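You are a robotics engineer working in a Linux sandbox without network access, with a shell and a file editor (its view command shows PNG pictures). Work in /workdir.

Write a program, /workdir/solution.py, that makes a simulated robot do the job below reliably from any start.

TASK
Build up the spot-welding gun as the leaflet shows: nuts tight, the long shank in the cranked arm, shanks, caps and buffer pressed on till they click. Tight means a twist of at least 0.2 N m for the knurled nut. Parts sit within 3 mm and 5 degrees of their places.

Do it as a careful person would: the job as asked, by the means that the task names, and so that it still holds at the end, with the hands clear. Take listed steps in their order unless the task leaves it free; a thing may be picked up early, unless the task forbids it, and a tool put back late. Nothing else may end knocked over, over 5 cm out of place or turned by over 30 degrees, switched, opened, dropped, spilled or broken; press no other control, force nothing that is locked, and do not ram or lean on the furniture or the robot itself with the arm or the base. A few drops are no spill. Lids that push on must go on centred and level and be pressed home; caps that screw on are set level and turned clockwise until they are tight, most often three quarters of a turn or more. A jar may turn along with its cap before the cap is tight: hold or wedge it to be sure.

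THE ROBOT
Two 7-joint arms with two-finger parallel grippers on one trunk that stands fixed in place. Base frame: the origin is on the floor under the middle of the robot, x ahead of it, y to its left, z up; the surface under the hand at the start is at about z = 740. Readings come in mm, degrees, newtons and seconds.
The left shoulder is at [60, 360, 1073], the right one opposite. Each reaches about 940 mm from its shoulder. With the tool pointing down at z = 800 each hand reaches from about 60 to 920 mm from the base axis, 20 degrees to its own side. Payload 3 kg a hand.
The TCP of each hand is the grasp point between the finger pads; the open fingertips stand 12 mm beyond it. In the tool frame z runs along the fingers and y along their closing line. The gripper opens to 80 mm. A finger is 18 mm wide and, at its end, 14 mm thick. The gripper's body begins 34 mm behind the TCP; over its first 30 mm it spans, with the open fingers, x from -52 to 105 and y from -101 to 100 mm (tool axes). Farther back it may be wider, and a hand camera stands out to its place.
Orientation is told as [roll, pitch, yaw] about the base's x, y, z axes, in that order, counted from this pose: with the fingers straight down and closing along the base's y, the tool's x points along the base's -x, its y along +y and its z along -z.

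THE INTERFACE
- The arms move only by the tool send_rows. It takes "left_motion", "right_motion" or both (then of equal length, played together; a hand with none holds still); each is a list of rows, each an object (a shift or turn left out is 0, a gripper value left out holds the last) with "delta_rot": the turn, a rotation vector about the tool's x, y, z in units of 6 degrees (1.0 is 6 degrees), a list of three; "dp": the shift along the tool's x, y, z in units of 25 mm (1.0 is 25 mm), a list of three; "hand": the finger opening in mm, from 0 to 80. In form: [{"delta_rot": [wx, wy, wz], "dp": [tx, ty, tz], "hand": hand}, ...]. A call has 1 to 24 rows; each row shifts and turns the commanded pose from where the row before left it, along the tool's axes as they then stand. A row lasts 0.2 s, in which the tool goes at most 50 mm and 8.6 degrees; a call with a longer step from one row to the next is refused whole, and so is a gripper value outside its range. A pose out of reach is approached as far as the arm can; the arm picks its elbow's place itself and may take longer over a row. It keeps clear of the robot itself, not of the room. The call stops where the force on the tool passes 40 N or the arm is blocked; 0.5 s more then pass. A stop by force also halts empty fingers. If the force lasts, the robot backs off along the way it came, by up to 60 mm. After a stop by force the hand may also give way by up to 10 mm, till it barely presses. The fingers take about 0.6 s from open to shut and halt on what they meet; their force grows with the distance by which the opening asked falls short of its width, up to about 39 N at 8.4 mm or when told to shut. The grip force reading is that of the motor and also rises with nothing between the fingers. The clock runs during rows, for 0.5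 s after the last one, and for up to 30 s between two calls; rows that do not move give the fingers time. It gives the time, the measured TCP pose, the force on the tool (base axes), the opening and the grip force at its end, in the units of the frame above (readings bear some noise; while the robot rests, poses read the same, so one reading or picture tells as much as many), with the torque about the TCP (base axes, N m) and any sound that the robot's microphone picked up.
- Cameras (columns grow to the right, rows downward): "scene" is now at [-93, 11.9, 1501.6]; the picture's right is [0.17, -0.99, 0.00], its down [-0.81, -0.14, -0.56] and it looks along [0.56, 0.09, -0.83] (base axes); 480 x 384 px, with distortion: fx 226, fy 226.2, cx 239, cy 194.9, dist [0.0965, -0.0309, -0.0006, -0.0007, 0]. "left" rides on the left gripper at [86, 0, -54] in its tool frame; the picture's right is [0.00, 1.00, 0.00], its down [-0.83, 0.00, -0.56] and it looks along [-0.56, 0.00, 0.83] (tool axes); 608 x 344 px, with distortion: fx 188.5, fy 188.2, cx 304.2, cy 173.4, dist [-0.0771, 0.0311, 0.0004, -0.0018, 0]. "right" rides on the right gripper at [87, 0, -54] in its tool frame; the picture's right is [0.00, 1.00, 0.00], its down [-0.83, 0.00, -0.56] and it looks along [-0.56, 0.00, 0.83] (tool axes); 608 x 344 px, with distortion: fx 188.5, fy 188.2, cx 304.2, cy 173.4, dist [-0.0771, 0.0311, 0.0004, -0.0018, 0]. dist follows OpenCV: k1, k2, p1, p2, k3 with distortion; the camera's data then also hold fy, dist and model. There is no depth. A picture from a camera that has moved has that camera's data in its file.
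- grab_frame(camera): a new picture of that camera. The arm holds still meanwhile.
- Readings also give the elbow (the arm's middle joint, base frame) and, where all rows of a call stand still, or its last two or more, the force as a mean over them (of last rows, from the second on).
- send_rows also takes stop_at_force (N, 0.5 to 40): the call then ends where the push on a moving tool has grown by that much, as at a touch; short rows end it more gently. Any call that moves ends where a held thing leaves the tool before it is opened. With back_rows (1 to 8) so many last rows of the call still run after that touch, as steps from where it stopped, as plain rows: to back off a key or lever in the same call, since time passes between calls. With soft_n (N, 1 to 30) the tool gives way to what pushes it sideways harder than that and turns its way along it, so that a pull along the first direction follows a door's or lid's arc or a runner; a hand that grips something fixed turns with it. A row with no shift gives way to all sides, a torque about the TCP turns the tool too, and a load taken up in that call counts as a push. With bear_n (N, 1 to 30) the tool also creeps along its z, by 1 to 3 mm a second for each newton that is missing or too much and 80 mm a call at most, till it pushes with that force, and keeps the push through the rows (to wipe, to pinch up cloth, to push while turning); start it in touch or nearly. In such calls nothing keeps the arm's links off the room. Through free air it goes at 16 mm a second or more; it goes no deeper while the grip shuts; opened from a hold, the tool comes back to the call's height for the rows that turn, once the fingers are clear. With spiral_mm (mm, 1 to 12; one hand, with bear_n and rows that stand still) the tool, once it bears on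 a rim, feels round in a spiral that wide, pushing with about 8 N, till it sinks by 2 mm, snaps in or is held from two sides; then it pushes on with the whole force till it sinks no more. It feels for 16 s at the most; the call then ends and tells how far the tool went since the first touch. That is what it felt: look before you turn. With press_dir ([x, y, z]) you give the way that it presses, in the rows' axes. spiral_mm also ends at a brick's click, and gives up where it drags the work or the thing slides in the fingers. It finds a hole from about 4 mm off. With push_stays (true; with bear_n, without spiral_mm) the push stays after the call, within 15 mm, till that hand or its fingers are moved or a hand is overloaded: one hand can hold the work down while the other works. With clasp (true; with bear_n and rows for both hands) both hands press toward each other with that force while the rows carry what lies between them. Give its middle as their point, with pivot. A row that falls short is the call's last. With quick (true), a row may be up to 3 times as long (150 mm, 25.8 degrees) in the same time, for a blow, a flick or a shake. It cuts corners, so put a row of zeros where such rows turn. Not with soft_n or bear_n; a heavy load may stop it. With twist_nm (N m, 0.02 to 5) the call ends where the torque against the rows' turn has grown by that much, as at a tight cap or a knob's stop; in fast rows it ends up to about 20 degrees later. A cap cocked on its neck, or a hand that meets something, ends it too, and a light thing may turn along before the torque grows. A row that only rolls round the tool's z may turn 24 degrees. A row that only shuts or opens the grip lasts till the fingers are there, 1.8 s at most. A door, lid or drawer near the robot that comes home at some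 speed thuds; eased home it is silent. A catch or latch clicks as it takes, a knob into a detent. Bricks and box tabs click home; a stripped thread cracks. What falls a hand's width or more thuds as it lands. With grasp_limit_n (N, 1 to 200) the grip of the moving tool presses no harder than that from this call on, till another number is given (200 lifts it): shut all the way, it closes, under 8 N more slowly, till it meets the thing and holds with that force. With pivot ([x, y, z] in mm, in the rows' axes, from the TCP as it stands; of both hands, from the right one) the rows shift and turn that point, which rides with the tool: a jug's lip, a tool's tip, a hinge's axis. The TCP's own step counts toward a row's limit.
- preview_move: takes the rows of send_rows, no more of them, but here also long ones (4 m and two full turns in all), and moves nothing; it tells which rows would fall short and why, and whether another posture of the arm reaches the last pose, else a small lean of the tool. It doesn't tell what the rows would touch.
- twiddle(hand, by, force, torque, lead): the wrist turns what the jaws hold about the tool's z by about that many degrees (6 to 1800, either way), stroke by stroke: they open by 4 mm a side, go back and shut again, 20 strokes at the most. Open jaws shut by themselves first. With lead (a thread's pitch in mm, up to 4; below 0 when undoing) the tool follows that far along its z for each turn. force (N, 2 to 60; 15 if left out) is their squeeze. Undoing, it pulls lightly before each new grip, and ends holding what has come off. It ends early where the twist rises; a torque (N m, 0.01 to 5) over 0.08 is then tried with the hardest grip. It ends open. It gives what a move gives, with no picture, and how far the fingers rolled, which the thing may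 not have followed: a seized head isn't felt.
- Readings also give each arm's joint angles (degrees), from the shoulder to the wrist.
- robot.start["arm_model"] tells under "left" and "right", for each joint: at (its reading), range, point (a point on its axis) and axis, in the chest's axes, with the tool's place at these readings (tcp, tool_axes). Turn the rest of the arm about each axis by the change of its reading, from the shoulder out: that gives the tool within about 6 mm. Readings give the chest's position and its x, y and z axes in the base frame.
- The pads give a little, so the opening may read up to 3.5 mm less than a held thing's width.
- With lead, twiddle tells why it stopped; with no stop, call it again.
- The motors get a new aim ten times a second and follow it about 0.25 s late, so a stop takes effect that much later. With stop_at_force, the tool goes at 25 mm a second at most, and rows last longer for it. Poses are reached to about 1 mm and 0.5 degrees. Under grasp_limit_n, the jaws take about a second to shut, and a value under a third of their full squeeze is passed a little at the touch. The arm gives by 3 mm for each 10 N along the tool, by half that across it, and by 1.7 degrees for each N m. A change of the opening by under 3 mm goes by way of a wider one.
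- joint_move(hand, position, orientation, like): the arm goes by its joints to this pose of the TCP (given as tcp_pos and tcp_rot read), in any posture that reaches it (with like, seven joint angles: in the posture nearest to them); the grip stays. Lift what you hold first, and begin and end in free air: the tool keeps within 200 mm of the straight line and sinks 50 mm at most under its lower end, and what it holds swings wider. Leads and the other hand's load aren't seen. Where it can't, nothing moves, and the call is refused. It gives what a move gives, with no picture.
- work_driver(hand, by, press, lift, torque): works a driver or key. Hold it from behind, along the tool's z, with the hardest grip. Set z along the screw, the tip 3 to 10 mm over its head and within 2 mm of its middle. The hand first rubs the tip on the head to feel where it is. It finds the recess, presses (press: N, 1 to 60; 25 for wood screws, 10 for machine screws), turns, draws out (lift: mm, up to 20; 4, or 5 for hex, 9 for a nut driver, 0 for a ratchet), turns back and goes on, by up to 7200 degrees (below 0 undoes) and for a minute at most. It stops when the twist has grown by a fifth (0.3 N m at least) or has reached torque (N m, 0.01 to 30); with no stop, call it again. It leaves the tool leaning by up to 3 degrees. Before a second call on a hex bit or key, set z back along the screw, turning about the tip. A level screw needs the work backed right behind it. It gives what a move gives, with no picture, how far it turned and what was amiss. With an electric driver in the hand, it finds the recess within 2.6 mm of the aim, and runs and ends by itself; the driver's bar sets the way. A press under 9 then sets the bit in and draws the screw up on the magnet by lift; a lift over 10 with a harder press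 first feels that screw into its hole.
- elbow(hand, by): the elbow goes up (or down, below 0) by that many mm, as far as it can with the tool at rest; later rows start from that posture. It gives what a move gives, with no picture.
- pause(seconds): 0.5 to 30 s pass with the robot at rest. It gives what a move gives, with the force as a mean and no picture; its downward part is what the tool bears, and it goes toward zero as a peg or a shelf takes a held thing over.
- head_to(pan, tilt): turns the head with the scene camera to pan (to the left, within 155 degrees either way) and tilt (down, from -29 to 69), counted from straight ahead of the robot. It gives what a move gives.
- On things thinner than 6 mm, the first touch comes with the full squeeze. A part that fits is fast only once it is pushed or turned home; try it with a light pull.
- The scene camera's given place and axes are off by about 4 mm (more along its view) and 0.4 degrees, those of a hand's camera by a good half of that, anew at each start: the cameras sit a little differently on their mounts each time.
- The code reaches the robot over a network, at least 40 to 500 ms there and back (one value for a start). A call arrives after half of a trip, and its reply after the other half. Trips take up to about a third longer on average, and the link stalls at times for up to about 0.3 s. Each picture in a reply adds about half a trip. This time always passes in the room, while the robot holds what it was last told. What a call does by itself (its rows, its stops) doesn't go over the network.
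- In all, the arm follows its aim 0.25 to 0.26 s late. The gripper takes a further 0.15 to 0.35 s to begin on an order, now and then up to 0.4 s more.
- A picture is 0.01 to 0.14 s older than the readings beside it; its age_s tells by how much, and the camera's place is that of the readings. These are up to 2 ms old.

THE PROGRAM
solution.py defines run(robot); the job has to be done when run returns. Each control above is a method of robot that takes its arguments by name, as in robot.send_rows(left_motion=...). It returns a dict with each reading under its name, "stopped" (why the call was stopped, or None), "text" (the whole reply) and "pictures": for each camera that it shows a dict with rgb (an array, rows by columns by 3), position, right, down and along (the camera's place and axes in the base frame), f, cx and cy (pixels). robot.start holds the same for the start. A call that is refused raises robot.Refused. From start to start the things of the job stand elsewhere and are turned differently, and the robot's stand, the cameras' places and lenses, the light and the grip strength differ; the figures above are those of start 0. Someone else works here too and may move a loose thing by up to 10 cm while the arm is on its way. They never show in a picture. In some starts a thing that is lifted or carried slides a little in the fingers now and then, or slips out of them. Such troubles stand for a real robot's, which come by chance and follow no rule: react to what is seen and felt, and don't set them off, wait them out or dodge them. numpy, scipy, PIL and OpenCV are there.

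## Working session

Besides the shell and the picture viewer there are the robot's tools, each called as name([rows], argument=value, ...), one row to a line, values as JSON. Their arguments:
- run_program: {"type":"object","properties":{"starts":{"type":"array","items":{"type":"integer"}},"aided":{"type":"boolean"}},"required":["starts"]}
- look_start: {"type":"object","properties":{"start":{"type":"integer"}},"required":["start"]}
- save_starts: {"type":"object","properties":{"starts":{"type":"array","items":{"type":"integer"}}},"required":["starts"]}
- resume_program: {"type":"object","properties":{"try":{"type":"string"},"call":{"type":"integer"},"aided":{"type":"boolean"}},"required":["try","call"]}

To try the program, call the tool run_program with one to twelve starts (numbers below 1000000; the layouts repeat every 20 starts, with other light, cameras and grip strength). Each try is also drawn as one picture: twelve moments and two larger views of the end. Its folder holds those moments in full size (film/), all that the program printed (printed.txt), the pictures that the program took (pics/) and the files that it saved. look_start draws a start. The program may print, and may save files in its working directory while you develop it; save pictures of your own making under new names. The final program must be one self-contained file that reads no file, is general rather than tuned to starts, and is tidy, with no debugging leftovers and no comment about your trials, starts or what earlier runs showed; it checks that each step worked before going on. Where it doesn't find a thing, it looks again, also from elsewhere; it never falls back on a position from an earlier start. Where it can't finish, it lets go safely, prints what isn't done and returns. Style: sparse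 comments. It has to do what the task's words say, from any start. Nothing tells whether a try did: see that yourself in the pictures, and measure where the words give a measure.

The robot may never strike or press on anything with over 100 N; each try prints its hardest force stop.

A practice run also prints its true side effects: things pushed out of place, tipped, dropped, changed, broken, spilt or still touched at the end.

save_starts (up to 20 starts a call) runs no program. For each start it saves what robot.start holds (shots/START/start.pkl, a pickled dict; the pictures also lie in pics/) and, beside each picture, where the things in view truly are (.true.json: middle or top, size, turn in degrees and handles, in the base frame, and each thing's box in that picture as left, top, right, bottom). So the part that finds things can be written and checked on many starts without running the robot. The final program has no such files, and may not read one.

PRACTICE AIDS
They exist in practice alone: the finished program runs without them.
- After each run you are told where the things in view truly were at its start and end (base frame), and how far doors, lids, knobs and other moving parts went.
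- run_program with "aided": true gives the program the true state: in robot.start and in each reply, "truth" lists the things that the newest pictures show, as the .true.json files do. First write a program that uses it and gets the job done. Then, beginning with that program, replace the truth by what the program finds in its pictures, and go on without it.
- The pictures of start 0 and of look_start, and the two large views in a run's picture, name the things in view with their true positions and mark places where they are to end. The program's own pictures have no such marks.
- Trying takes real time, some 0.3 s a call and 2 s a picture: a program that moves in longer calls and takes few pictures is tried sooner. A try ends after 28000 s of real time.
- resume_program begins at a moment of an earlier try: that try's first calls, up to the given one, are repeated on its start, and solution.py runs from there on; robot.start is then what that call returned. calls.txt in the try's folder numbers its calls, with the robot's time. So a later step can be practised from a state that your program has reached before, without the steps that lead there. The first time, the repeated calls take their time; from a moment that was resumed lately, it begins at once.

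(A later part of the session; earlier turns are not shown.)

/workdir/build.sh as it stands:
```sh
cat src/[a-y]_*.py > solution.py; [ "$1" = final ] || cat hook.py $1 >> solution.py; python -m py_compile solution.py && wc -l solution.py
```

```bash
cd /workdir; cat src/m_job.py src/n_hands.py src/f_move.py src/k_steps.py; cat fake.py
```

```text
# ---------------------------------------------------------------- getting about and keeping track

# Points of the gun frame to look at: x, y, z, the camera's distance and its swing round the point.
CALIBRATION_LOOKS = {
    'left': [(-20, -40, 35, 250, 0), (-20, -60, 35, 165, 60), (20, -20, 35, 190, -65), (-60, 0, 35, 175, 170)],
    'right': [(120, -40, 35, 250, 0), (60, -70, 35, 170, -55), (180, 0, 35, 200, 70), (300, 0, 35, 170, -170)],
}
SURVEY_LOOKS = {
    'left': [(-230, 90, 0, 230, 0), (-450, 80, 0, 240, 0), (-470, -150, 0, 240, 0), (-250, -150, 0, 230, 0), (-40, -210, 0, 230, 0)],
    'right': [(240, 150, 0, 220, 0), (450, 130, 0, 230, 0), (480, -80, 0, 230, 0), (330, -60, 0, 190, 0), (430, -270, 0, 230, 0),
              (260, -230, 0, 220, 0), (100, -190, 0, 220, 0)],
}


class Unfinished(Exception):
    pass


class Station:
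    """The two arms, and what they have seen of the bench."""

    def __init__(self, robot):
        self.robot, self.sounds = robot, []
        self.arms = [Arm(robot, name, self.sounds) for name in ('left', 'right')]
        self.bench = None
        self.sides = itertools.cycle((0, 30, -30))

    @property
    def clicks(self):
        return self.sounds.count('snap') - self.sounds.count('pop')

    def park(self, arm):
        goal = tool_pose((310, 540 * arm.side, 1040), -10 * arm.side)
        if not arm.parked:
            arm.parked = self.go(arm, goal) if self.bench else arm.send(eased(arm.arc(arm.aim, goal), 42))

    def travel(self, arm, goal, gap=None):
        """Takes the arm to the goal, with the other out of the way. Without a gap the fingers stay as they are."""
        self.park(self.arms[arm is self.arms[0]])
        arm.parked = False
        return self.go(arm, goal, gap)

    def go(self, arm, goal, gap=None):
        for failed in (False, True):
            rise, onward = route(self.bench, arm, goal, max(arm.gap, gap or 0))
            if not arm.send(rise):
                break
            if arm.elbow_sag > 65 and not arm.lost_load:
                arm.raise_elbow()
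            if failed or abs(arm.joints[2]) > 80 or abs(arm.joints[4]) > 100:
                self.unwind(arm)
                onward = sum(route(self.bench, arm, goal, max(arm.gap, gap or 0)), [])
            if not arm.lost_load and arm.send(onward, gap):
                return apart(arm.aim, goal) < 3 or arm.line(goal)
            if arm.lost_load:
                return False
        arm.mishaps.append(goal)
        return False

    def unwind(self, arm):
        """Takes the arm high up and, by its joints, into its usual posture."""
        arm.line(at_height(arm.aim, 1120))
        if arm.pose[2, 3] > 1060 and not arm.lost_load:
            with contextlib.suppress(self.robot.Refused):
                arm.call('joint_move', position=[340, 540 * arm.side, 1120], orientation=[0, 0, -10 * arm.side],
                         like=[-33 * arm.side, -35, 0, 145, 0, 70, -43 * arm.side])
            arm.raise_elbow()

    def look_at(self, arm, point, distance, swing=0):
        pose = vantage(self.bench, arm, point, distance, swing)[1]
        return [arm.look()] if pose is not None and self.travel(arm, pose, 80) else []

    def tour(self, arm, looks, extra_swing=0):
        return [view for *point, distance, swing in looks
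                for view in self.look_at(arm, apply(self.bench.gun, point), distance, swing + extra_swing)]

    def look_round(self, point, distance, swings):
        def cost(arm):
            return vantage(self.bench, arm, point, distance)[0] + arm.parked / 2 + norm(point - arm.shoulder) / 300

        for arm in sorted(self.arms, key=cost):
            views = [view for swing in swings for view in self.look_at(arm, point, distance, swing)]
            if views:
                break
        return views

    def survey(self):
        for arm in self.arms:
            self.park(arm)
        scene = View(self.robot.grab_frame(camera='scene')['pictures']['scene'])
        scene.balance = bench_colour([scene])
        self.bench = Bench(*find_fixtures([scene]))
        bench, views = self.bench, []
        for arm in self.arms[::-1]:
            own = self.tour(arm, CALIBRATION_LOOKS[arm.name] + SURVEY_LOOKS[arm.name])
            arm.balance = bench_colour(own)
            for view in own:
                view.balance = arm.balance
            if not views:
                bench.gun, bench.tray = closer_pose(own, GUN_PROBES, bench.gun), closer_pose(own, TRAY_PROBES, bench.tray)
            _, gun, tray = calibrate(own, bench.gun, bench.tray)
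            arm.mount, gun, tray = calibrate(own, best_of_neighbours(own[:4], GUN, gun), tray, (4, 3, 2, 1.5, 1.5))
            if views:
                arm.rebase(bench.gun[:3, 3] - gun[:3, 3], own)
            else:
                bench.gun, bench.tray = gun, tray
            views += own
        bench.leaflet = fit(views, LEAFLET, closer_pose(views, LEAFLET_PROBES, bench.leaflet), (9, 9, 0, 0, 0, 3), (8, 5, 3, 2),
                            [(GUN, bench.gun)])
        bench.outline = bench_outline(views)
        bench.parts = identify(bench, views, KIT, bench.gun[:3, 3], 800)

    def missing(self):
        return list((collections.Counter(KIT) - collections.Counter(p.name for p in self.bench.parts)).elements())

    def review(self, views, centre, reach, sure):
        """Forgets the loose parts that are no longer where they were, and looks for all that are missing."""
        bench = self.bench
        loose, bench.parts = bench.loose(), [p for p in bench.parts if p.step]
        for view in views:
            view.expect(bench.things())
        for part in loose:
            near = [v for v in nearest_views(views, part.centre, 3) if norm(v.eye - part.centre) < 280]
            if len(near) < 2 or refined(near, part.name, part.pose, 3)[1] > 0.3:
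                bench.parts.append(part)
        if self.missing():
            for part in identify(bench, views, self.missing(), centre, reach, True, sure):
                part.just_found = part.strayed = True
                bench.parts.append(part)

    def search(self, name, point):
        """Looks for a missing part round the point, then ever wider."""
        count, side = self.missing().count(name), next(self.sides)
        views = self.look_round(point, 170, (side, side + 75, side - 75))
        for host in self.bench.parts:
            if host.step and host.name == 'cranked arm' and norm(host.centre - point) < 200:
                self.register(views, host.name)
        self.review(views, point, 130, 0.5)
        if self.missing().count(name) == count:
            for angle in range(0, 360, 72):
                views += self.look_round(point + 110 * across(angle + side), 190, (angle / 2 - 72,))
            self.review(views, point, 240, 0.5)
        for swing in (0, 70):
            if self.missing().count(name) == count:
                for arm in self.arms:
                    views += self.tour(arm, SURVEY_LOOKS[arm.name] + CALIBRATION_LOOKS[arm.name][1:], swing)
                self.review(views, self.bench.gun[:3, 3], 800, 0)

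    def find_again(self, part):
        self.bench.parts.remove(part)
        self.search(part.name, np.r_[part.centre[:2], min(part.centre[2], BENCH_LEVEL + 35)])

    def glance(self, arm, without=None):
        return arm.look().expect(self.bench.things(without))

    def register(self, views, name):
        """Measures how the fitted arm of that name lies now."""
        if name != 'gun':
            host = self.bench.fitted(name)
            for view in views:
                view.expect(self.bench.things(host))
            poses = [fit(views, host.shape, host.pose @ turn(Z, a), (0.5, 0.3, 0, 0, 0, 1.7), (7, 5, 3, 2, 1.5), about=host.pose)
                     for a in (0, -1.7, 1.7, -3.4, 3.4)]
            pose = max(poses, key=lambda T: match(views, host.shape, T))
            if edge_score(views, host.shape, pose)[1] > 100:
                self.bench.move_host(host, pose)


# ---------------------------------------------------------------- taking, sliding and setting down

HOVER = 45
# How freely a held part rolls, tips and swivels in the fingers.
WOBBLES = {'shunt': (5, 4, 5), 'cranked arm': (1.5, 3, 6)}


def gone_by(part, pose):
    return norm(apply(pose, part.shape.points) - apply(part.pose, part.shape.points)).max()


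def approach(station, arm, part, tool, gap):
    """Goes over a loose part and looks at it. Gives the tool's pose as corrected by the look, or None."""
    if not station.travel(arm, shift(0, 0, HOVER) @ tool, gap):
        arm.mishaps.append(tool)
        return None
    pose, quality = refined([station.glance(arm, part)], part.name, part.pose, 3)
    trusted, part.just_found = part.just_found, False
    if quality > 0.4 and gone_by(part, pose) < 6:
        pose = between(part.pose, pose, 0.35 if gone_by(part, pose) < 2.2 else 1)
        tool, part.pose = pose @ inv(part.pose) @ tool, pose
    elif not trusted:
        return station.find_again(part)
    return tool


def come_down(arm, tool, height=18):
    """Lowers the hand to the pose, true to the readings over the last stretch, and tells whether nothing was in the way."""
    over = shift(0, 0, height) @ tool
    if arm.feel(over[:3, 3] - arm.aim[:3, 3], 6, 5) > 3:
        return False
    arm.settle(over, 0.7)
    return arm.feel(tool[:3, 3] - arm.pose[:3, 3], 5) < 3


def weighs_too_much(arm):
    """Whether something else has come up with a small part."""
    if arm.load.part.name not in ROUND or arm.force[2] > -1.8:
        return False
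    arm.inch()
    return arm.force[2] < -2.2


def take(station, grip):
    arm, part = grip.arm, grip.part
    tool = approach(station, arm, part, grip.tool, grip.opening)
    if tool is None:
        return False
    if come_down(arm, tool):
        arm.grip(0)
        if -4.5 < arm.gap - grip.width < 3.5:
            view = station.glance(arm, part)
            off = inv(view.tool) @ tool
            pose = view.tool @ shift(off[0, 3], 0, off[2, 3]) @ turn(Y, rotvec(off)[1]) @ grip.held
            spread = (0.3, 1, 1.5, 0, 0, 0) if part.name in ROUND else (1.5, 1.5, 0.3, 0, 0, 3)
            seen = fit([view], part.shape, pose, spread, (4, 2.5, 1.5, 1.5), about=pose @ shift(part.shape.centre))
            grip.quality = match([view], part.shape, seen)
            part.pose = seen if grip.quality > 0.25 else pose
            grip.held, arm.load = inv(view.tool) @ part.pose, grip
            if arm.feel(10 * Z, 16, 5) < 3 and not weighs_too_much(arm):
                return True
            arm.feel(tool[:3, 3] - arm.pose[:3, 3], 5)
            arm.load = None
        arm.grip(grip.opening)
    arm.mishaps.append(tool)
    station.bench.empty_grabs.append(part.centre)
    arm.nudge(HOVER * Z)
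    station.find_again(part)
    return False


def let_go(arm, room=7):
    grip, arm.load = arm.load, None
    grip.part.pose = arm.pose @ grip.held
    arm.grip(grip.width + room)
    arm.nudge(35 * Z)


def still_held(station, arm):
    """If the part has slipped out of the fingers, looks for it below."""
    if not arm.lost_load:
        return True
    part, arm.load = arm.load.part, None
    part.pose = arm.pose @ shift(-part.shape.centre)
    station.find_again(part)
    return False


def check_hold(station, view, grip):
    """Measures how the part sits in the fingers now. Gives the quality of that, as a share of the best so far."""
    part, small = grip.part, grip.part.name in ROUND
    view.expect(station.bench.things(part))
    part.pose = view.tool @ grip.held
    pinch = at(*apply(view.tool, (0, 0, 7)), heading(view.tool[:3, 1]) - 90)
    roll, tip, swivel = (0, 2 * (part.name not in ELECTRODE), 0) if small else WOBBLES.get(part.name, (1.5, 4, 1.5))
    in_sight = len(seen_edges(view, part.shape, part.pose))

    def tried(slide, angle):
        return shift(0, 0, -slide) @ pinch @ turn(Z if swivel > tip else Y, angle) @ inv(pinch) @ part.pose

    def fitted(slide, angle):
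        pose = fit([view], part.shape, tried(slide, angle), (0.5, 0.5, 2.5, roll, tip, swivel), (5, 3, 2, 1.5, 1.5), about=pinch)
        score, count = edge_score([view], part.shape, pose)
        score = score * min(count / (in_sight + 1), 1) - gone_by(part, pose) / 70 if small else match([view], part.shape, pose)
        return score - slide / 300 - min(abs(angle), 20) / 400, pose

    quality, pose = max((fitted(0, angle) for angle in ((0, 2, -2, 4, -4, 6, -6) if swivel > tip else (0,))), key=lambda o: o[0])
    if quality < 0.8 * grip.quality:
        guesses = itertools.product((0, 3, 6, 10), (0,) if not tip else range(-24, 25, 8) if small else range(-56, 57, 4))
        painted = paint_scorer([view], part.shape, part.pose, 25 if small else 200)
        guesses = sorted(guesses, key=lambda g: -painted(tried(*g)))
        quality, pose = max([(quality, pose)] + [fitted(*g) for g in guesses[:8] + [(3, 0), (6, 0)]], key=lambda o: o[0])
    share = quality / max(grip.quality, 0.01)
    if share > 0.45 and (not small or gone_by(part, pose) > 1.5):
        part.pose, grip.held, grip.quality = pose, inv(view.tool) @ pose, max(quality, grip.quality)
    return share


def set_down(station, arm, target):
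    """Puts the held part on a free spot, the right way up if it can, and looks how it came to lie."""
    grip, bench = arm.load, station.bench
    part = grip.part
    cost, pose, rest = best_set_down(bench, station.arms, grip, grip.held, target,
                                     lambda: min(onward_cost(bench, station.arms, part, target), 40))
    if pose is None:
        pose = rest = anywhere(bench, station.arms, grip)
    arrived = station.travel(arm, shift(0, 0, 22) @ pose @ inv(grip.held))
    if still_held(station, arm):
        arm.feel(-25 * Z if arrived else (BENCH_LEVEL - arm.pose[2, 3]) * Z, 3, 2)
        girth = 2 * norm(part.shape.points[:, :2]).max() if part.name in ROUND else 0
        let_go(arm, 12 + max(girth - grip.width, 0))
        station.find_again(part)


def slide(arm, move, pressing):
    """Goes along the bench, keeping up a light push if it is pressing. Gives the way that it made."""
    arm.tare()
    touched = not pressing or arm.press(-11 * Z, 4)
    start, count = arm.pose[:3, 3], int(norm(move) / 15) + 1
    for _ in range(count if touched else 0):
        if pressing:
            arm.inch(np.clip((arm.inch()[2] - 6) / 4, max(start[2] - 3 - arm.pose[2, 3], -1.5), 3) * Z)
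        if not arm.nudge(move / count, step=4, stop_at_force=10):
            break
    made = (arm.pose[:3, 3] - start) * (1, 1, 0)
    arm.nudge(3 * Z if pressing else -2 * unit(move))
    return made


def drag(station, part, arm, tool, move, pressing):
    """Slides a part with the shut fingers, which press on its top or push it from behind."""
    tool, start = approach(station, arm, part, tool, 2), part.centre
    if tool is not None:
        if come_down(arm, shift(0, 0, 5 * pressing) @ tool, 12):
            part.pose = shift(slide(arm, move, pressing)) @ part.pose
< truncated lines 326-337 >
... to the goal, that keep the hand and its load clear of everything."""
    start, load = arm.aim, arm.load
    around = bench.obstacles(goal[:3, 3], 2000, load and load.part)
    moving = [(s, np.eye(4)) for s in finger_solids(gap) + HAND_BODY]
    moving = Bulk(moving + ([(s, load.held) for s in load.part.shape.solids] if load else []))
    best = -np.inf, None
    for height, inward in sorted(itertools.product((70, 100, 135, 170, 230, 320, 400), (0, 60, 120, -60)),
                                 key=lambda o: o[0] + 1.5 * abs(o[1])):
        A, B = (at_height(T, max(T[2, 3], BENCH_LEVEL + height)) for T in (start, goal))
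        swing = eased(arm.arc(A, B, inward), 42)
        room = min(min(around.clearance(moving, T), moving.lowest(T) - BENCH_LEVEL - 15) for T in [A] + swing)
        room -= 100 * max(0, max(map(arm.strain, swing)) - max(0.9, arm.strain(start), arm.strain(goal)))
        if room > best[0]:
            rise = straight(start, A, 30) if A[2, 3] > start[2, 3] + 1 else []
            sink = straight(B, goal, 30) if B[2, 3] > goal[2, 3] + 1 else []
            best = room, rise, swing + sink
        if room > 18:
            break
    return best[1:]


def vantage(bench, arm, point, distance, swing=0):
    """The cost and pose for a look at a point, from the shoulder's side or swung round from there."""
    wish = heading(point - arm.shoulder) + swing
    options = []
    for turned, pitch, farther in itertools.product(range(-180, 180, 30), (0, 15, 30), (0, 50)):
        T = tool_pose(point, wish + turned, pitch) @ shift(-CAMERA - (distance + farther) * SIGHT)
        options.append((2 * effort(arm, T) + abs(turned) / 60 + pitch / 20 + farther / 40, T))
    around = bench.obstacles(point, 500)
    for cost, T in sorted(options, key=lambda o: o[0]):
        if cost < np.inf and around.clearance(hand_bulk(80), T) > 20:
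            eye = apply(T, CAMERA)
            if not GUN.blocks(apply(inv(bench.gun), eye), apply(inv(bench.gun), [point + 12 * Z]))[0] or point[2] > BENCH_LEVEL + 30:
                return cost, T
    return np.inf, None


# ---------------------------------------------------------------- the leaflet's steps

# The part, what it sits on, its pose there, the heights over that seat at which it has to find a hole or a stud,
# and how it is made fast.
Step = collections.namedtuple('Step', 'name host seat gates fixing', defaults=[None])
SOCKETS = {'straight arm': shift(-168.2, -3.3, 10) @ turn(X, -90), 'cranked arm': shift(-174.2, 39.3, 10) @ turn(X, 90)}
STEPS = [
    Step('straight arm', 'gun', at(-6, -100, 35), (46, 31)),
    Step('clamp plate', 'gun', at(-6, -100, 55), (26, 11)),
    Step('nut', 'gun', at(-6, -100, 65), (16,), 'screw'),
    Step('buffer', 'gun', at(*PEG, 34.5), (13,), 'click'),
    Step('washer', 'gun', at(0, 0, 30), (56, 41)),
    Step('sleeve', 'gun', at(64, 0, 30), (56, 41)),
    Step('cranked arm', 'gun', at(0, 0, 35), (51, 36)),
    Step('large bush', 'gun', at(0, 0, 35), (51, 36, 20)),
    Step('small bush', 'cranked arm', at(*LINK, 10), (10,)),
    Step('pin', 'cranked arm', at(*LINK, -4), (28, 13.3)),
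    Step('side plate', 'gun', at(32, 0, 60), (26, 11)),
    Step('nut', 'gun', at(0, 0, 70), (16,), 'screw'),
    Step('nut', 'gun', at(64, 0, 70), (16,), 'screw'),
    Step('shunt', 'cranked arm', at(38, -54, 20), (20,)),
    Step('nut', 'gun', at(38, -54, 59.2), (16,), 'screw'),
    Step('nut', 'cranked arm', at(*CRANK_STUD, 24.2), (16,), 'screw'),
    Step('short shank', 'straight arm', SOCKETS['straight arm'], (15.3,), 'click'),
    Step('long shank', 'cranked arm', SOCKETS['cranked arm'], (15.3,), 'click'),
    Step('cap', 'straight arm', SOCKETS['straight arm'] @ shift(0, 0, 29.6), (7.5,), 'click'),
    Step('cap', 'cranked arm', SOCKETS['cranked arm'] @ shift(0, 0, 42.9), (7.5,), 'click'),
]
KIT = [step.name for step in STEPS]
MOUNTING = {step.name: step for step in STEPS}
ELECTRODE = {'short shank', 'long shank', 'cap'}


def choose(bench, arms, parts, target):
    """What to do next to bring one of the parts to the target: ('fit' or 'relay', grip), ('drag', part, ...) or None."""
    best = np.inf, None
    options = {part: grips(bench, arms, part) for part in parts}
    for part in sorted(parts, key=lambda p: -p.pose[2, 2] * 500 + norm(p.centre - target[:3, 3])):
        cost, grip = plan_direct(bench, part, options[part], target, best[0] - 0.5)
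        best = least(best, (cost, ('fit', grip)))
    for part in parts:
        if best[0] > 5:
            options[part] = with_eased(bench, part, options[part])
            cost, grip = plan_direct(bench, part, options[part], target, best[0])
            best = least(best, (cost, ('fit', grip)))
        if best[0] > 9:
            cost, grip = plan_relay(bench, arms, part, options[part], target)
            best = least(best, (cost + 4, ('relay', grip)))
        if best[0] > 9 and grip_cost(bench, arms, part) > 6:
            cost, *drag = plan_drag(bench, arms, part)
            best = least(best, (cost + 6 + 11 * (part.name in ROUND), ('drag', part, *drag)))
    return best
"a crude stand-in for the robot, to try the program's logic offline: python fake.py START [fault=step ...]"
from dry import *
import os
COL={'bench':(61,70,80),'steel':(120,120,120),'white':(215,215,215),'silver':(165,165,165),'grey':(105,105,105),'black':(30,30,30),'copper':(149,100,74),'brass':(139,120,66),'red':(136,50,50),'green':(55,90,56),None:(45,45,45)}
BOR={'nut':[(0,0,4.9)],'washer':[(0,0,6.8)],'sleeve':[(0,0,6.6)],'large bush':[(0,0,6.4)],'small bush':[(0,0,4.5)],'side plate':[(-32,0,6.5),(32,0,6.5)],'cranked arm':[(0,0,9.6),(8,62,6.5)],'shunt':[(0,0,4.8),(-97.7,85.9,4.8)],'clamp plate':[(-22,0,3.8),(0,0,5),(22,0,3.8)],'straight arm':[(-22,0,3.8),(0,0,5),(22,0,3.8)]}
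BOR={id(SHAPES[k]):v for k,v in BOR.items()}
class Fake:
    class Refused(Exception): pass
    def __init__(s,k,faults):
        s.b,_=bench_for(k); s.start=pickle.load(open(f'/workdir/shots/{k}/start.pkl','rb')); s.state={a:b for a,b in s.start.items() if a!='pictures'}
        s.T={a.name:a.pose for a in fake_arms(k)}; s.C=dict(s.T); s.F={h:0*Z for h in s.T}; s.clicked=False; s.held={}; s.faults=faults; s.turned=0; s.k=0; s.rays={}; s.cam={}; s.rng=np.random.default_rng(k)
        for n in s.T:
            v=View(s.start['pictures'][n]); s.cam[n]=inv(s.T[n])@v.T
    def seat(s): return s.b.seat(STEPS[s.k])
    def over(s,P):
        if s.k>19: return None
        l=(inv(s.seat())@P)[:3,3]
        return l[2] if norm(l[:2])<3 and -12<l[2]<STEPS[s.k].gates[0]+1 else None
    def contact(s,h,T,o):
        "the way out of a contact, in mm"
        p,H=s.held.get(h,(None,None)); st=STEPS[min(s.k,19)]
        if p:
            z=s.over(T@H)
            if z is not None and 'twist_nm' not in o:
                lim=THREAD-s.turned/288 if st.fixing=='screw' else 1.5 if st.fixing=='click' and not s.clicked else 0
                if st.fixing=='click' and not s.clicked and (lim-z)*3.3>(10 if st.name=='cap' else 5): s.clicked=True; s.heard='snap'; lim=0
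                return max(lim-z,0)*s.seat()[:3,2]
            return max(0,739.8-apply(T@H,p.shape.points)[:,2].min())*Z
        if s.state[h+'_finger_gap']<5:
            for q in s.b.loose():
                d=hand_bulk(0).clearance(part_bulk(q.name),inv(T)@q.pose) if norm(q.centre-T[:3,3])<90 else 9
                if d<0 and apply(T,(0,0,12))[2]>q.centre[2]+0.3*(q.centre[2]-q.floor): s.on=q; return -d*Z
            for q in s.b.parts:
                if q.step and q.step.fixing=='click':
                    L=apply(inv(q.pose)@T,level_grid(-9,9,0,14,12,1).reshape(-1,3).tolist()+level_grid(-9,9,0,14,6,1).reshape(-1,3).tolist()); top=q.shape.points[:,2].max(); L=L[(norm(L[:,:2])<4)&(L[:,2]>top-7)]
                    if len(L) and L[:,2].min()<top: return (top-L[:,2].min())*q.pose[:3,2]
        return 0*Z
    def joint_move(s,hand,position,orientation,like):
        s.T[hand]=s.C[hand]=tool_pose(position,orientation[2]); return s.send_rows(**{hand+'_motion':[{'dp':[0,0,0],'delta_rot':[0,0,0]}]})
    def drop(s,p,d=(0,0,0)):
        t=angle_between(p.pose[:3,2],Z); r=min(RESTS.get(p.name,(0,)),key=lambda r:abs(r-t))
        if p.name in ROUND: p.pose=shift(p.centre*(1,1,0)+(0,0,740)+d)@standing(p.name,(r,heading(p.pose[:3,2])+90))
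        else: p.pose=at(*(p.pose[:3,3]+d),heading(p.pose[:3,0]))
        p.pose=on_bench(p.shape,p.pose,max(s.b.levels_under(p.centre,p)))
    def fault(s,n):
        if s.faults.get(n)==s.k: s.faults.pop(n); print('FAULT',n); return True
    def send_rows(s,left_motion=None,right_motion=None,**o):
        h='left' if left_motion else 'right'; rows=left_motion or right_motion; stop=heard=None; assert 0<len(rows)<25
        for r in rows:
            d,w=25*np.array(r['dp']),6*np.array(r['delta_rot'])
            if norm(d)>50 or norm(w)>(24 if norm(w[:2])<1e-3 and norm(d)<1e-3 else 8.6): raise s.Refused(f'row {d} {w}')
        s.heard=None; F0=norm(s.F[h])
        for r in rows:
            d,w=25*np.array(r['dp']),6*np.array(r['delta_rot']); A=s.C[h]; B=A@shift(d)@turn(w); n=int(norm(d))+1; s.state['clock']+=0.2
            for i in range(n):
                s.on=None; s.C[h]=between(A,B,(i+1)/n); out=s.contact(h,s.C[h],o); T=shift(out)@s.C[h]; s.F[h]=3.3*out; p,H=s.held.get(h,(None,None))
                if norm(s.F[h])-F0>o.get('stop_at_force',40): stop='touch'
                if p and norm(d)+norm(w)>0.01:
                    if 'twist_nm' in o:
                        if s.turned>2150+(25 if o['twist_nm']>.2 else 0): stop='twist'; s.turned+=1000*(o['twist_nm']>.2); break
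                        s.turned+=w[2]/n
                    p.pose=T@H
                    if T[2,3]>800 and norm(p.centre[:2]-apply(s.b.gun,(0,-20,0))[:2])>210 and norm(d[:2])>5:
                        if s.fault('drop'): s.drop(p,(-15,10,0)); del s.held[h]; s.state[h+'_finger_gap']=0; stop='left'; s.T[h]=T; break
                    if T[2,3]>800 and norm(d[:2])>5 and s.fault('slide'): s.held[h]=p,shift(0,0,4)@H
                elif not p and s.state[h+'_finger_gap']<5:
                    if s.on and out[2]>0.5: s.on.pose=shift((T-s.T[h])[:3,3]*(1,1,0))@s.on.pose
                    elif not s.on:
                        for q in s.b.loose():
                            if norm(q.centre-T[:3,3])<50 and hand_bulk(0).clearance(part_bulk(q.name),inv(T)@q.pose)<0: q.pose=shift((T-s.T[h])[:3,3]*(1,1,0))@q.pose
                s.T[h]=T
                if stop: break
            if stop: break
            if 'hand' in r:
                g=r['hand']; p,H=s.held.get(h,(None,None)); T=s.T[h]
                if p and g>s.state[h+'_finger_gap']+1:
                    del s.held[h]; z=s.over(p.pose); st=STEPS[s.k]
                    if z is None: s.drop(p)
                    elif st.fixing=='screw' and s.turned<3000: p.pose=s.seat()@shift(0,0,THREAD-s.turned/288)
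                    else:
                        p.pose=s.seat(); p.step=st; s.k+=1; s.turned=0; p.loosely=st.fixing=='click' and not s.clicked; s.clicked=False
                        if s.fault('move'):
                            for q in s.b.loose(STEPS[s.k].name)[:1]: q.pose=shift(-75,-30,0)@q.pose; q.pose=on_bench(q.shape,q.pose,748) if q.floor>742 else q.pose
                if h not in s.held:
                    g0=s.state[h+'_finger_gap']; s.state[h+'_finger_gap']=g
                    for q in s.b.parts[::-1]:
                        if q.step and q.name in ELECTRODE and abs(T[:3,1]@q.pose[:3,2])>.9 and norm(q.centre-T[:3,3])<45 and g<40<g0:
                            last=max((x for x in s.b.parts if x.step and x.step.host==q.step.host),key=lambda x:[y is x.step for y in STEPS].index(True))
                            s.state[h+'_finger_gap']=[46,59,60.2,73.2][[y is last.step for y in STEPS].index(True)-16]
                            if last.loosely and o.get('grasp_limit_n',200)>=9: last.loosely=False; s.heard='snap'
                            break
                    for q in s.b.loose():
                        for pt,_,wd,_,_ in HOLDS[q.name]:
                            l=apply(inv(T)@q.pose,pt)
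                            if h not in s.held and g<wd<g0 and abs(l[0])<4 and abs(l[1])<4 and -2<l[2]<13:
                                q.pose=shift(-l[1]*T[:3,1]*(1,1,0))@q.pose; s.held[h]=q,inv(T)@q.pose; s.state[h+'_finger_gap']=wd-0.8
        T=s.T[h]; s.state['clock']=round(s.state['clock']+0.8,1); s.state[h+'_tcp_pos']=T[:3,3].round(1).tolist()
        s.state[h+'_tcp_rot']=Rotation.from_matrix(T[:3,:3]@DOWN[:3,:3].T).as_euler('xyz',True).round(2).tolist()
        if stop: s.T[h]=shift(s.state[h+'_tcp_pos']); s.T[h][:3,:3]=Rotation.from_euler('xyz',s.state[h+'_tcp_rot'],degrees=True).as_matrix()@DOWN[:3,:3]
        if stop: s.C[h]=s.T[h]; s.F[h]=0*Z
        sh=np.array([60,360*(1 if h=='left' else -1),1073]); s.state[h+'_elbow']=((sh+apply(T,-207*Z))/2+200*Z).tolist()
        s.state[h+'_force']=s.F[h].round(1).tolist()
        return {**s.state,'stopped':stop,'heard':s.heard}
    def elbow(s,**k): return {**s.state,'stopped':None}
    def grab_frame(s,camera):
        pic=dict(s.start['pictures'][camera]); v=View(pic); things=s.b.things()
        if camera!='scene':
            v.T=s.T[camera]@s.cam[camera]; things=things+[(hand_shape(round(s.state[camera+'_finger_gap'])+1),s.T[camera])]
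            pic.update(position=v.T[:3,3].tolist(),right=v.T[:3,0],down=v.T[:3,1],along=v.T[:3,2])
        if camera not in s.rays: s.rays[camera]=lens_rays(tuple(2*v.size),tuple(2*v.f),tuple(2*v.c+0.5),tuple(v.dist))
        rays=s.rays[camera]; W=rays@v.T[:3,:3].T; depth=(740-v.eye[2])/np.minimum(W[:,2],-.01); P=v.eye+W*depth[:,None]
        lo,hi=s.b.outline.points.min(0),s.b.outline.points.max(0); img=np.where(((P>lo)&(P<hi)).all(1)[:,None],np.array(COL['bench'],'f4'),np.float32(50))
        for shape,T in things:
            S=inv(T)@v.T; c=apply(inv(S),shape.centre); near=np.flatnonzero(rays@c>np.sqrt(max(c@c-shape.radius**2,0))-1e3*(norm(c)<shape.radius)); R=rays[near]@S[:3,:3].T
            for so in shape.solids:
                e=so.entry(S[:3,3],R); k=np.flatnonzero(e<depth[near]); Q=S[:3,3]+R[k]*e[k,None]
                N=so.planes[(so.planes[:,:3]@Q.T+so.planes[:,3:]).argmax(0),:3]; sh=0.75+0.25*(N@T[:3,:3].T@(0.3,0.4,1))
                for x,y,r in BOR.get(id(shape),[]): sh[(norm(Q[:,:2]-(x,y))<r)&(abs(N[:,2])>.9)]*=0.5
                depth[near[k]]=e[k]; img[near[k]]=sh[:,None]*COL['white' if shape is LEAFLET else so.paint]
        pic['rgb']=img.reshape(v.size[1],v.size[0],3).astype(np.uint8)
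        return {'pictures':{camera:pic}}
if __name__=='__main__':
    k=int(sys.argv[1]); r=Fake(k,{a.split('=')[0]:int(a.split('=')[1]) for a in sys.argv[2:]}); d=f'runs/f{k}'; os.system(f'rm -rf {d}'); os.makedirs(d); os.chdir(d)
    ns={}; exec(compile(''.join(open(f).read() for f in sorted(glob.glob('/workdir/src/[a-y]_*.py'))+['/workdir/hook.py']),'/workdir/solution.py','exec'),ns); ns['run'](r); print('fitted',r.k)
```

```bash
cd /workdir; cat src/d_arm.py; sleep 150; cat /tmp/f3.txt /tmp/dry.txt
```

```text
# ---------------------------------------------------------------- the arms

DOWN = turn(Y, 180)
FULL_GRIP = 200
CAMERA = np.array([86.0, 0, -54])
SIGHT = np.array([-0.37, 0, 0.93])


def tool_pose(position, yaw=0, pitch=0, roll=0):
    return shift(position) @ turn(Z, yaw) @ turn(X, roll) @ turn(Y, pitch) @ DOWN


@functools.cache
def hand_shape(gap):
    return Shape(finger_solids(gap) + HAND_BODY[:1])


@functools.cache
def hand_bulk(gap):
    return Bulk([(s, np.eye(4)) for s in (finger_solids(gap) if gap is not None else []) + HAND_BODY])


def eased(pose, step):
    """Poses along a way, slow at both ends and at most a step or 8 degrees apart."""
    probe = [pose(t) for t in np.linspace(0, 1, 9)]
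    steps = [inv(a) @ b for a, b in zip(probe, probe[1:])]
    n = int(8 * max(max(norm(s[:3, 3]) / step, norm(rotvec(s)) / 8) for s in steps)) + 1
    shares = np.cumsum([0.5] + [1] * (n - 1) + [0.5]) / n if n > 1 else [1]
    return [pose(t) for t in shares]


def straight(A, B, step):
    return eased(lambda t: between(A, B, t), step)


class Arm:
    def __init__(self, robot, name, sounds):
        self.robot, self.name, self.sounds = robot, name, sounds
        self.side = 1 if name == 'left' else -1
        self.shoulder = np.array(robot.start['chest position']) + (60, 360 * self.side, 0)
        self.mount, self.bias = np.eye(4), np.zeros(3)
        self.offsets = []
        self.balance = None
        self.parked = False
        self.load = None
        self.mishaps = []
        self.note(robot.start)
        self.aim, self.rest = self.pose, self.force

    def note(self, reply):
        self.reply = reply
        self.pose = shift(reply[self.name + '_tcp_pos'] + self.bias)
        self.pose[:3, :3] = Rotation.from_euler('xyz', reply[self.name + '_tcp_rot'], degrees=True).as_matrix() @ DOWN[:3, :3]
        self.gap = reply[self.name + '_finger_gap']
        self.force = np.array(reply[self.name + '_force'])
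        self.joints = np.array(reply[self.name + '_joint angles'])
        self.sounds += re.findall('snap|pop', str(reply.get('heard')))
        return reply

    @property
    def lost_load(self):
        return self.load is not None and self.gap < self.load.width - 5

    @property
    def elbow_sag(self):
        """How far the elbow has swung out of the upright plane through shoulder and wrist."""
        normal = unit(np.cross(Z, apply(self.pose, -207 * Z) - self.shoulder))
        return abs((self.reply[self.name + '_elbow'] - self.shoulder) @ normal)

    def rebase(self, offset, views):
        """Shifts this arm's readings, so that both arms agree on where things are."""
        self.bias = self.bias + offset
        self.aim, self.pose = shift(offset) @ self.aim, shift(offset) @ self.pose
        for view in views:
            view.T, view.tool = shift(offset) @ view.T, shift(offset) @ view.tool
            view.masks = [(shape, view.tool) for shape, _ in view.masks]

    def call(self, control, **arguments):
        self.note(getattr(self.robot, control)(hand=self.name, **arguments))
        self.aim = self.pose
        return self.reply

    def raise_elbow(self):
        with contextlib.suppress(self.robot.Refused):
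            self.call('elbow', by=200)

    def posture(self, T):
        """With the elbow up: the wrist's distance from the shoulder, its level part, and the hand's bend and roll."""
        ahead, side, axis = T[:3, :3].T
        flange = T[:3, 3] - 207 * axis - self.shoulder
        forearm, rounds = flange * (1, 1, 0), []
        for _ in range(3):
            back = forearm @ axis * axis - forearm
            back /= math.hypot(*back, 1e-6)
            x, y, z = (flange + 88 * back).tolist()
            distance, level = math.hypot(x, y, z), math.hypot(x, y, 1e-6)
            d = min(max(distance, 70), 719)
            dip = math.acos((d * d + 392.8 ** 2 - 326.6 ** 2) / (2 * d * 392.8)) + 0.211 - math.atan2(z, level)
            forearm = np.array([math.cos(dip) * x / level, math.cos(dip) * y / level, -math.sin(dip)])
            rounds.append((level, math.degrees(-forearm @ back)))
        return distance, *rounds[0], wrap(math.degrees(math.atan2(side @ back, ahead @ back)) + 45 * self.side) - 45 * self.side

    def strain(self, T):
        """0 for an easy pose, up to 1 at the limits of the arm; above 1 it is out of reach."""
        distance, level, bend, roll = self.posture(T)
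        return max(0, (distance - 622) / 93, (290 - level) / 72, (8 - bend) / 22, (abs(roll + 45 * self.side) - 110) / 38)

    def awkwardness(self, T):
        """A cost for a rolled wrist, and for poses like those in which something went wrong before."""
        alike = sum(norm(T[:3, 3] - M[:3, 3]) < 20 and np.trace(T[:3, :3].T @ M[:3, :3]) > 2.8 for M in self.mishaps)
        return 0.3 * (self.posture(T)[3] / 90) ** 2 + 3 * alike

    def polar(self, T):
        """Radius and heading from the shoulder, and the hand's yaw, counted so that the wrist can follow it."""
        d = T[:3, 3] - self.shoulder
        yaw = heading(T[:3, 1]) - 90
        return np.array([norm(d[:2]), heading(d), heading(d) + wrap(yaw - heading(d) + 45 * self.side) - 45 * self.side])

    def arc(self, A, B, inward=0):
        """The tool's poses on a swing about the shoulder, as a function of the share of the way."""
        a, b = self.polar(A), self.polar(B)
        A0, B0 = turn(Z, -a[2]) @ A, turn(Z, -b[2]) @ B

        def pose(t):
            radius, bearing, yaw = a + t * (b - a) - (inward * np.sin(np.pi * t), 0, 0)
            T = turn(Z, yaw) @ between(A0, B0, t)
            T[:2, 3] = apply(turn(Z, bearing), radius * X)[:2] + self.shoulder[:2]
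            return T
        return pose

    def send(self, path, gap=None, **options):
        """Plays one row for each tool pose of the path, and tells whether the hand followed to the end."""
        for i in range(0, len(path), 24):
            rows = []
            for T in path[i:i + 24]:
                step = inv(self.aim) @ T
                rows.append({'dp': (step[:3, 3] / 25).round(5).tolist(), 'delta_rot': (rotvec(step) / 6).round(5).tolist()})
                if gap is not None:
                    rows[-1]['hand'] = float(np.clip(gap, 0, 80))
                self.aim = T
            self.note(self.robot.send_rows(**{self.name + '_motion': rows}, **options))
            if self.reply['stopped'] or apart(self.aim, self.pose) > 16:
                self.aim = self.pose
                return False
        # Rows are relative, so the reckoned command has to be kept near the readings.
        if 'twist_nm' not in options:
            self.aim = between(self.aim, self.pose, 1 if apart(self.aim, self.pose) > 5 else 0.35)
        return True

    def line(self, goal, step=30, gap=None, **options):
        return self.send(straight(self.aim, goal, step), gap, **options)

    def nudge(self, offset, **options):
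        return self.line(shift(offset) @ self.aim, **options)

    def inch(self, *offsets):
        """Makes a short step for each offset, rests, and gives the mean force at rest, less the tare."""
        path = [shift(offset) @ self.aim for offset in np.cumsum(offsets or [0 * Z], 0)]
        self.send(path + 2 * path[-1:])
        return self.force - self.rest

    def tare(self):
        self.inch()
        self.rest = self.force

    def ease(self, within=2):
        """Gives way till it hardly pushes."""
        for _ in range(6):
            if norm(self.force - self.rest) > within:
                self.inch(np.clip(0.17 * (self.force - self.rest), -3, 3))

    def press(self, offset, force):
        """Creeps by the offset. Tells whether it met that force, or a click, on the way."""
        goal, direction, heard, push = self.pose[:3, 3] + offset, unit(offset), len(self.sounds), 0
        for _ in range(30):
            left = (goal - self.pose[:3, 3]) @ direction
            if left < 0.4:
                break
            push = -self.inch(min(left, 0.7 if push > 1.5 else 1.3) * direction) @ direction
            if push > force or self.sounds[heard:]:
                return True
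        return False

    def squeeze(self, force, gap=0):
        self.send([self.aim] * 5, gap, grasp_limit_n=force)

    def feel(self, offset, force=5, pace=3):
        """Goes by the offset or up to a touch, and tells how much of the way is left. A touch has to recur to count."""
        goal = shift(offset) @ self.aim
        for _ in range(4):
            before = self.pose[:3, 3]
            if self.line(goal, pace, stop_at_force=force):
                return 0
            left = (goal[:3, 3] - self.pose[:3, 3]) @ unit(np.asarray(offset, float))
            if left < 1.5 or norm(self.pose[:3, 3] - before) < 2:
                break
        return left

    def settle(self, goal, within=0.4, point=(0, 0, 0), axis=Z):
        """Steps on until the readings, not only the command, put the tool's point at the goal across the axis."""
        for _ in range(6):
            error, angle = apply(goal, point) - apply(self.pose, point), rotvec(goal @ inv(self.pose))
            if norm(error - 0.7 * (error @ axis) * axis) < within and norm(angle) < within:
                break
            self.line(shift(0.7 * error) @ turned_about(self.aim, apply(self.aim, point), angle, 0.7))

    def grip(self, gap):
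        for _ in range(3):
            if self.send([self.aim] * 2, gap) or self.gap > gap - 2 > 0:
                break

    def look(self):
        pic = self.robot.grab_frame(camera=self.name)['pictures'][self.name]
        view = View({**pic, 'position': pic['position'] + self.bias}, self.mount)
        self.offsets.append(inv(view.given) @ self.pose)
        # The camera's place is steadier than the tool's reading, so the tool's pose is taken from it.
        offset = shift(np.median([T[:3, 3] for T in self.offsets], 0))
        offset[:3, :3] = Rotation.from_matrix([T[:3, :3] for T in self.offsets]).mean().as_matrix()
        view.tool = view.given @ offset
        view.masks = [(hand_shape(round(self.gap) + 1), view.tool)]
        view.arm, view.balance = self, self.balance
        return view
0 26s 10 side plate drag 8.1 r [-60, 0] True 7s
3 71s 7 large bush relay 35.7 R-36/0 t94 16s | 7 large bush relay 12.5 L17/10 t17 12s | 16 short shank relay 10.4 ER2/0 t90 8s
5 37s 0 early side plate 0.7 | 7 large bush relay 9.1 L31/0 t5 13s
```

```bash
cd /workdir; sleep 45; cat /tmp/f3.txt /tmp/dry.txt; export OMP_NUM_THREADS=1 PYTHONPATH=.:$PYTHONPATH; python lg.py f3 a | cut -c1-200 | tail -40; tail -5 runs/f3/log.txt | cut -c1-200
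```

```text
0 26s 10 side plate drag 8.1 r [-60, 0] True 7s
3 71s 7 large bush relay 35.7 R-36/0 t94 16s | 7 large bush relay 12.5 L17/10 t17 12s | 16 short shank relay 10.4 ER2/0 t90 8s
5 37s 0 early side plate 0.7 | 7 large bush relay 9.1 L31/0 t5 13s
8 75s 3 buffer 8.4 L31/0 | 7 large bush drag 21.7 r [92, -77] True 21s | 7 large bush relay 7.5 L-17/0 t3 11s | 10 side plate drag 7.4 l [-60, 0] True 8s | 16 short shank relay 9.3 ER2/0 t90 7s
  take gap 24.4/25.2 q0.94 
  hold p85 0.94/0.94 [0.0 0.0 0.0] [0.0 0.0 0.0] 
  push calls 13 at [-0.0 -0.1 7.5] drop 0 misses  [] pitch 0
  tighten left 2168 279 279 193* 21*#0.03 9
  seen [86] h-0.0 q0.98 
  fast []
STEP 13 shunt t1144.0 pic86
 choose 1.2 fit L0/0 y10 shunt [618.2 524.0 747.2] t0 0s
  approach p87 q0.88 off [0.0 -0.1 -0.1] -0.1 
  take gap 15.2/16.0 q0.87 
  register p89 host [-0.2 0.1 35.0] 0.1 
  hold p89 1.00/0.87 [-0.0 -0.1 0.1] [-0.2 -0.2 -0.2] 
  push calls 15 at [0.0 -0.0 -0.4] drop 0 misses  [] pitch 0
  hold p90 0.97/0.87 [-0.0 0.0 -0.0] [0.0 -0.0 -0.0] 
  seen [91] h0.1 q0.91 
  fast []
STEP 14 nut t1186.8 pic91
 choose 0.4 fit L0/0 y-59 nut [326.5 -236.5 747.3] t0 1s
  approach p92 q0.95 off [0.2 0.2 -0.1] 0.0 
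  take gap 24.4/25.2 q0.95 
  hold p94 0.93/0.95 [0.0 0.0 0.0] [0.0 0.0 0.0] 
  push calls 13 at [0.1 0.0 7.4] drop 0 misses  [] pitch 0
  tighten left 2171 280 109 87* 17*#0.03 10
  seen [95] h-0.1 q0.95 
  fast []
STEP 15 nut t1336.0 pic95
 choose 1.1 fit R0/0 y15 nut [663.9 -254.8 746.5] t0 1s
  approach p96 q0.95 off [-0.1 -0.0 -0.1] 0.0 
  take gap 24.4/25.2 q0.93 
  register p98 host [0.1 -0.0 35.0] -0.0 
  hold p98 0.93/0.93 [0.0 0.0 0.0] [0.0 0.0 0.0] 
  push calls 13 at [0.0 -0.0 7.3] drop 0 misses  [] pitch 0
  register p99 host [-0.1 -0.1 35.0] -0.0 
  register p100 host [-0.1 -0.0 35.0] -0.0 
  tighten left 2170 74 75 56* 10*#0.03 11
  seen [101] h-0.1 q0.96 
  fast []
STEP 16 short shank t1500.6 pic101

... at STEP 16 short shank t1500.6 pic101
  tighten left 2170 74 75 56* 10*#0.03 11
    [911] pic 101 left
  seen [101] h-0.1 q0.96 
  fast []
STEP 16 short shank t1500.6 pic101
```

```bash
cd /workdir; sleep 40; cat /tmp/f3.txt; export OMP_NUM_THREADS=1 PYTHONPATH=.:$PYTHONPATH; grep -v '^    ' runs/f3/log.txt | sed -n '/STEP 16/,$p' | cut -c1-170;  grep -v '^    ' runs/f3/log.txt | sed -n '/STEP 7/,/STEP 10/p' | cut -c1-170
```

```text
fitted 20
STEP 16 short shank t1500.6 pic101
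 choose 9.6 relay R0/0 y89 short shank [446.7 -104.0 755.9] t89 8s
  approach p102 q0.88 off [0.1 -0.0 -0.1] 0.2 
  take gap 36.5/37.3 q0.86 
 !set_down
 !search short shank [350.0 -0.0 747.0]
 !review 3 last p106 forgot [] found ['short shank [349.9 0.1 747.6] t89'] missing []
 choose 1.5 fit L0/0 y-120 short shank [349.9 0.1 747.6] t89 0s
  approach p107 q0.84 off [-0.0 0.1 -0.1] -0.1 
  take gap 15.2/16.0 q0.83 
  register p109 host [-6.1 -100.0 35.0] -0.0 
  hold p109 0.98/0.83 [0.0 0.0 0.0] [0.0 0.0 0.0] 
  push calls 14 at [-0.0 -0.0 1.6] drop 0 misses  [] pitch 0
  register p110 host [-6.0 -100.0 35.0] -0.0 
  pinch 4:45.7 6:46.0 9:46.0* 200:58.3 ['snap']
  fast ['snap']
STEP 17 long shank t1608.0 pic110
 choose 0.1 fit L0/0 y0 long shank [453.8 -151.2 755.9] t89 0s
  approach p111 q0.88 off [0.3 0.3 -0.1] -0.3 
  take gap 15.2/16.0 q0.88 
  register p113 host [0.0 -0.0 35.0] -0.1 
  hold p113 0.84/0.88 [0.0 0.0 0.0] [0.0 0.0 0.0] 
  push calls 15 at [-0.1 -0.0 1.7] drop 0 misses  [] pitch 0
  register p114 host [-0.0 0.0 35.0] -0.1 
  true [0.1 -0.0 1.6]
  register p115 host [0.2 -0.0 35.0] -0.0 
  pinch 4:59.1 6:59.0 9:59.0* 200:71.7 ['snap']
  fast ['snap']
STEP 18 cap t1672.6 pic115
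 choose 1.0 fit L0/0 y0 cap [450.9 -201.2 755.8] t89 0s
  approach p116 q0.79 off [0.2 0.3 -0.0] -1.1 
  take gap 15.2/16.0 q0.75 
  register p118 host [-6.0 -100.1 35.0] -0.0 
  hold p118 0.79/0.75 [0.0 0.0 0.0] [0.0 0.0 0.0] 
  push calls 13 at [0.0 0.1 1.6] drop 0 misses  [] pitch 0
  register p119 host [-5.9 -100.2 35.0] -0.1 
  pinch 4:60.3 ^1.6 6:60.2 9:60.2* 200:72.9 ['snap']
  fast ['snap']
STEP 19 cap t1737.2 pic119
 choose 1.1 fit L0/0 y0 cap [449.1 -248.1 755.7] t89 0s
  approach p120 q0.92 off [0.2 0.0 0.0] -1.6 
  take gap 15.2/16.0 q0.93 
  register p122 host [0.0 0.1 35.0] 0.0 
  hold p122 0.87/0.93 [0.0 0.0 0.0] [0.0 0.0 0.0] 
  push calls 13 at [-0.0 0.0 1.1] drop 0 misses  [] pitch 0
  register p123 host [-0.1 0.0 35.0] -0.1 
  true [0.1 -0.0 1.5]
  register p124 host [0.2 0.0 35.0] -0.0 
  pinch 4:73.6 ^1.6 6:73.2 9:73.2* 200:80.0 ['snap']
  fast ['snap']
  register p125 host [-0.0 -0.0 35.0] -0.0 
  swing calls 2
STEP 20 check
 !seen [126, 127] h-0.1 q0.94 
END calls 1104 pics 127 sim 1813.2 real 256 cpu 251 MB 297
STEP 7 large bush t552.6 pic49
 choose 35.9 relay R-36/0 y89 large bush [645.3 -196.0 751.8] t180 16s
  approach p50 q0.95 off [-0.0 0.5 -0.2] 0.0 
  take gap 16.6/17.4 q0.89 
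 !set_down
 !search large bush [350.0 175.0 755.1]
 !review 3 last p54 forgot [] found ['large bush [349.6 175.4 751.6] t73'] missing []
 choose 12.6 relay L17/10 y-26 large bush [349.6 175.4 751.6] t73 12s
  approach p55 q0.93 off [0.0 0.2 -0.1] 0.0 
  take gap 29.2/30.0 q0.89 
 !set_down
 !search large bush [425.1 575.1 753.4]
 !review 3 last p59 forgot [] found ['large bush [424.7 575.3 751.5] t0'] missing []
 choose 1.5 fit L0/0 y29 large bush [424.7 575.3 751.5] t0 1s
  hub p60 [-0.3 0.1] 0.0
  approach p61 q0.92 off [0.0 0.0 -0.1] 0.0 
  take gap 29.2/30.0 q0.92 
  hold p63 0.90/0.92 [0.0 0.0 0.0] [0.0 0.0 0.0] 
  push calls 25 at [-0.0 0.0 3.5] drop 3 misses  [] pitch 0
  seen [64] h-0.0 q0.96 
  fast []
STEP 8 small bush t700.8 pic64
  register p65 host [-0.1 -0.1 35.0] -0.0 
  swing calls 3
 choose 1.5 fit L0/0 y-59 small bush [299.9 -162.7 747.0] t0 1s
  approach p66 q0.92 off [0.2 0.2 -0.0] 0.0 
  take gap 19.2/20.0 q0.92 
  register p68 host [-0.1 -0.0 35.0] 0.0 
  hold p68 0.92/0.92 [0.0 0.0 0.0] [0.0 0.0 0.0] 
  push calls 10 at [-0.0 0.0 2.6] drop 3 misses  [] pitch 0
  seen [69] h0.0 q0.97 
  fast []
STEP 9 pin t740.0 pic69
  register p70 host [-0.1 -0.0 35.0] 0.0 
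  swing calls 2
 choose 1.3 fit R0/0 y15 pin [494.1 -268.0 766.9] t0 1s
  approach p71 q0.94 off [-0.1 0.2 -0.1] 0.0 
  take gap 17.2/18.0 q0.93 
  register p73 host [0.0 -0.0 35.0] 0.0 
  hold p73 0.93/0.93 [0.0 0.0 0.0] [0.0 0.0 0.0] 
  push calls 20 at [-0.0 0.0 -0.0] drop 0 misses  [] pitch 0
  seen [74] h-0.1 q0.95 
  fast []
STEP 10 side plate t794.6 pic74
```

```bash
cd /workdir; sh build.sh x10.py; mkdir -p bak/src018; cp src/*.py bak/src018/
```

```text
2676 solution.py
```

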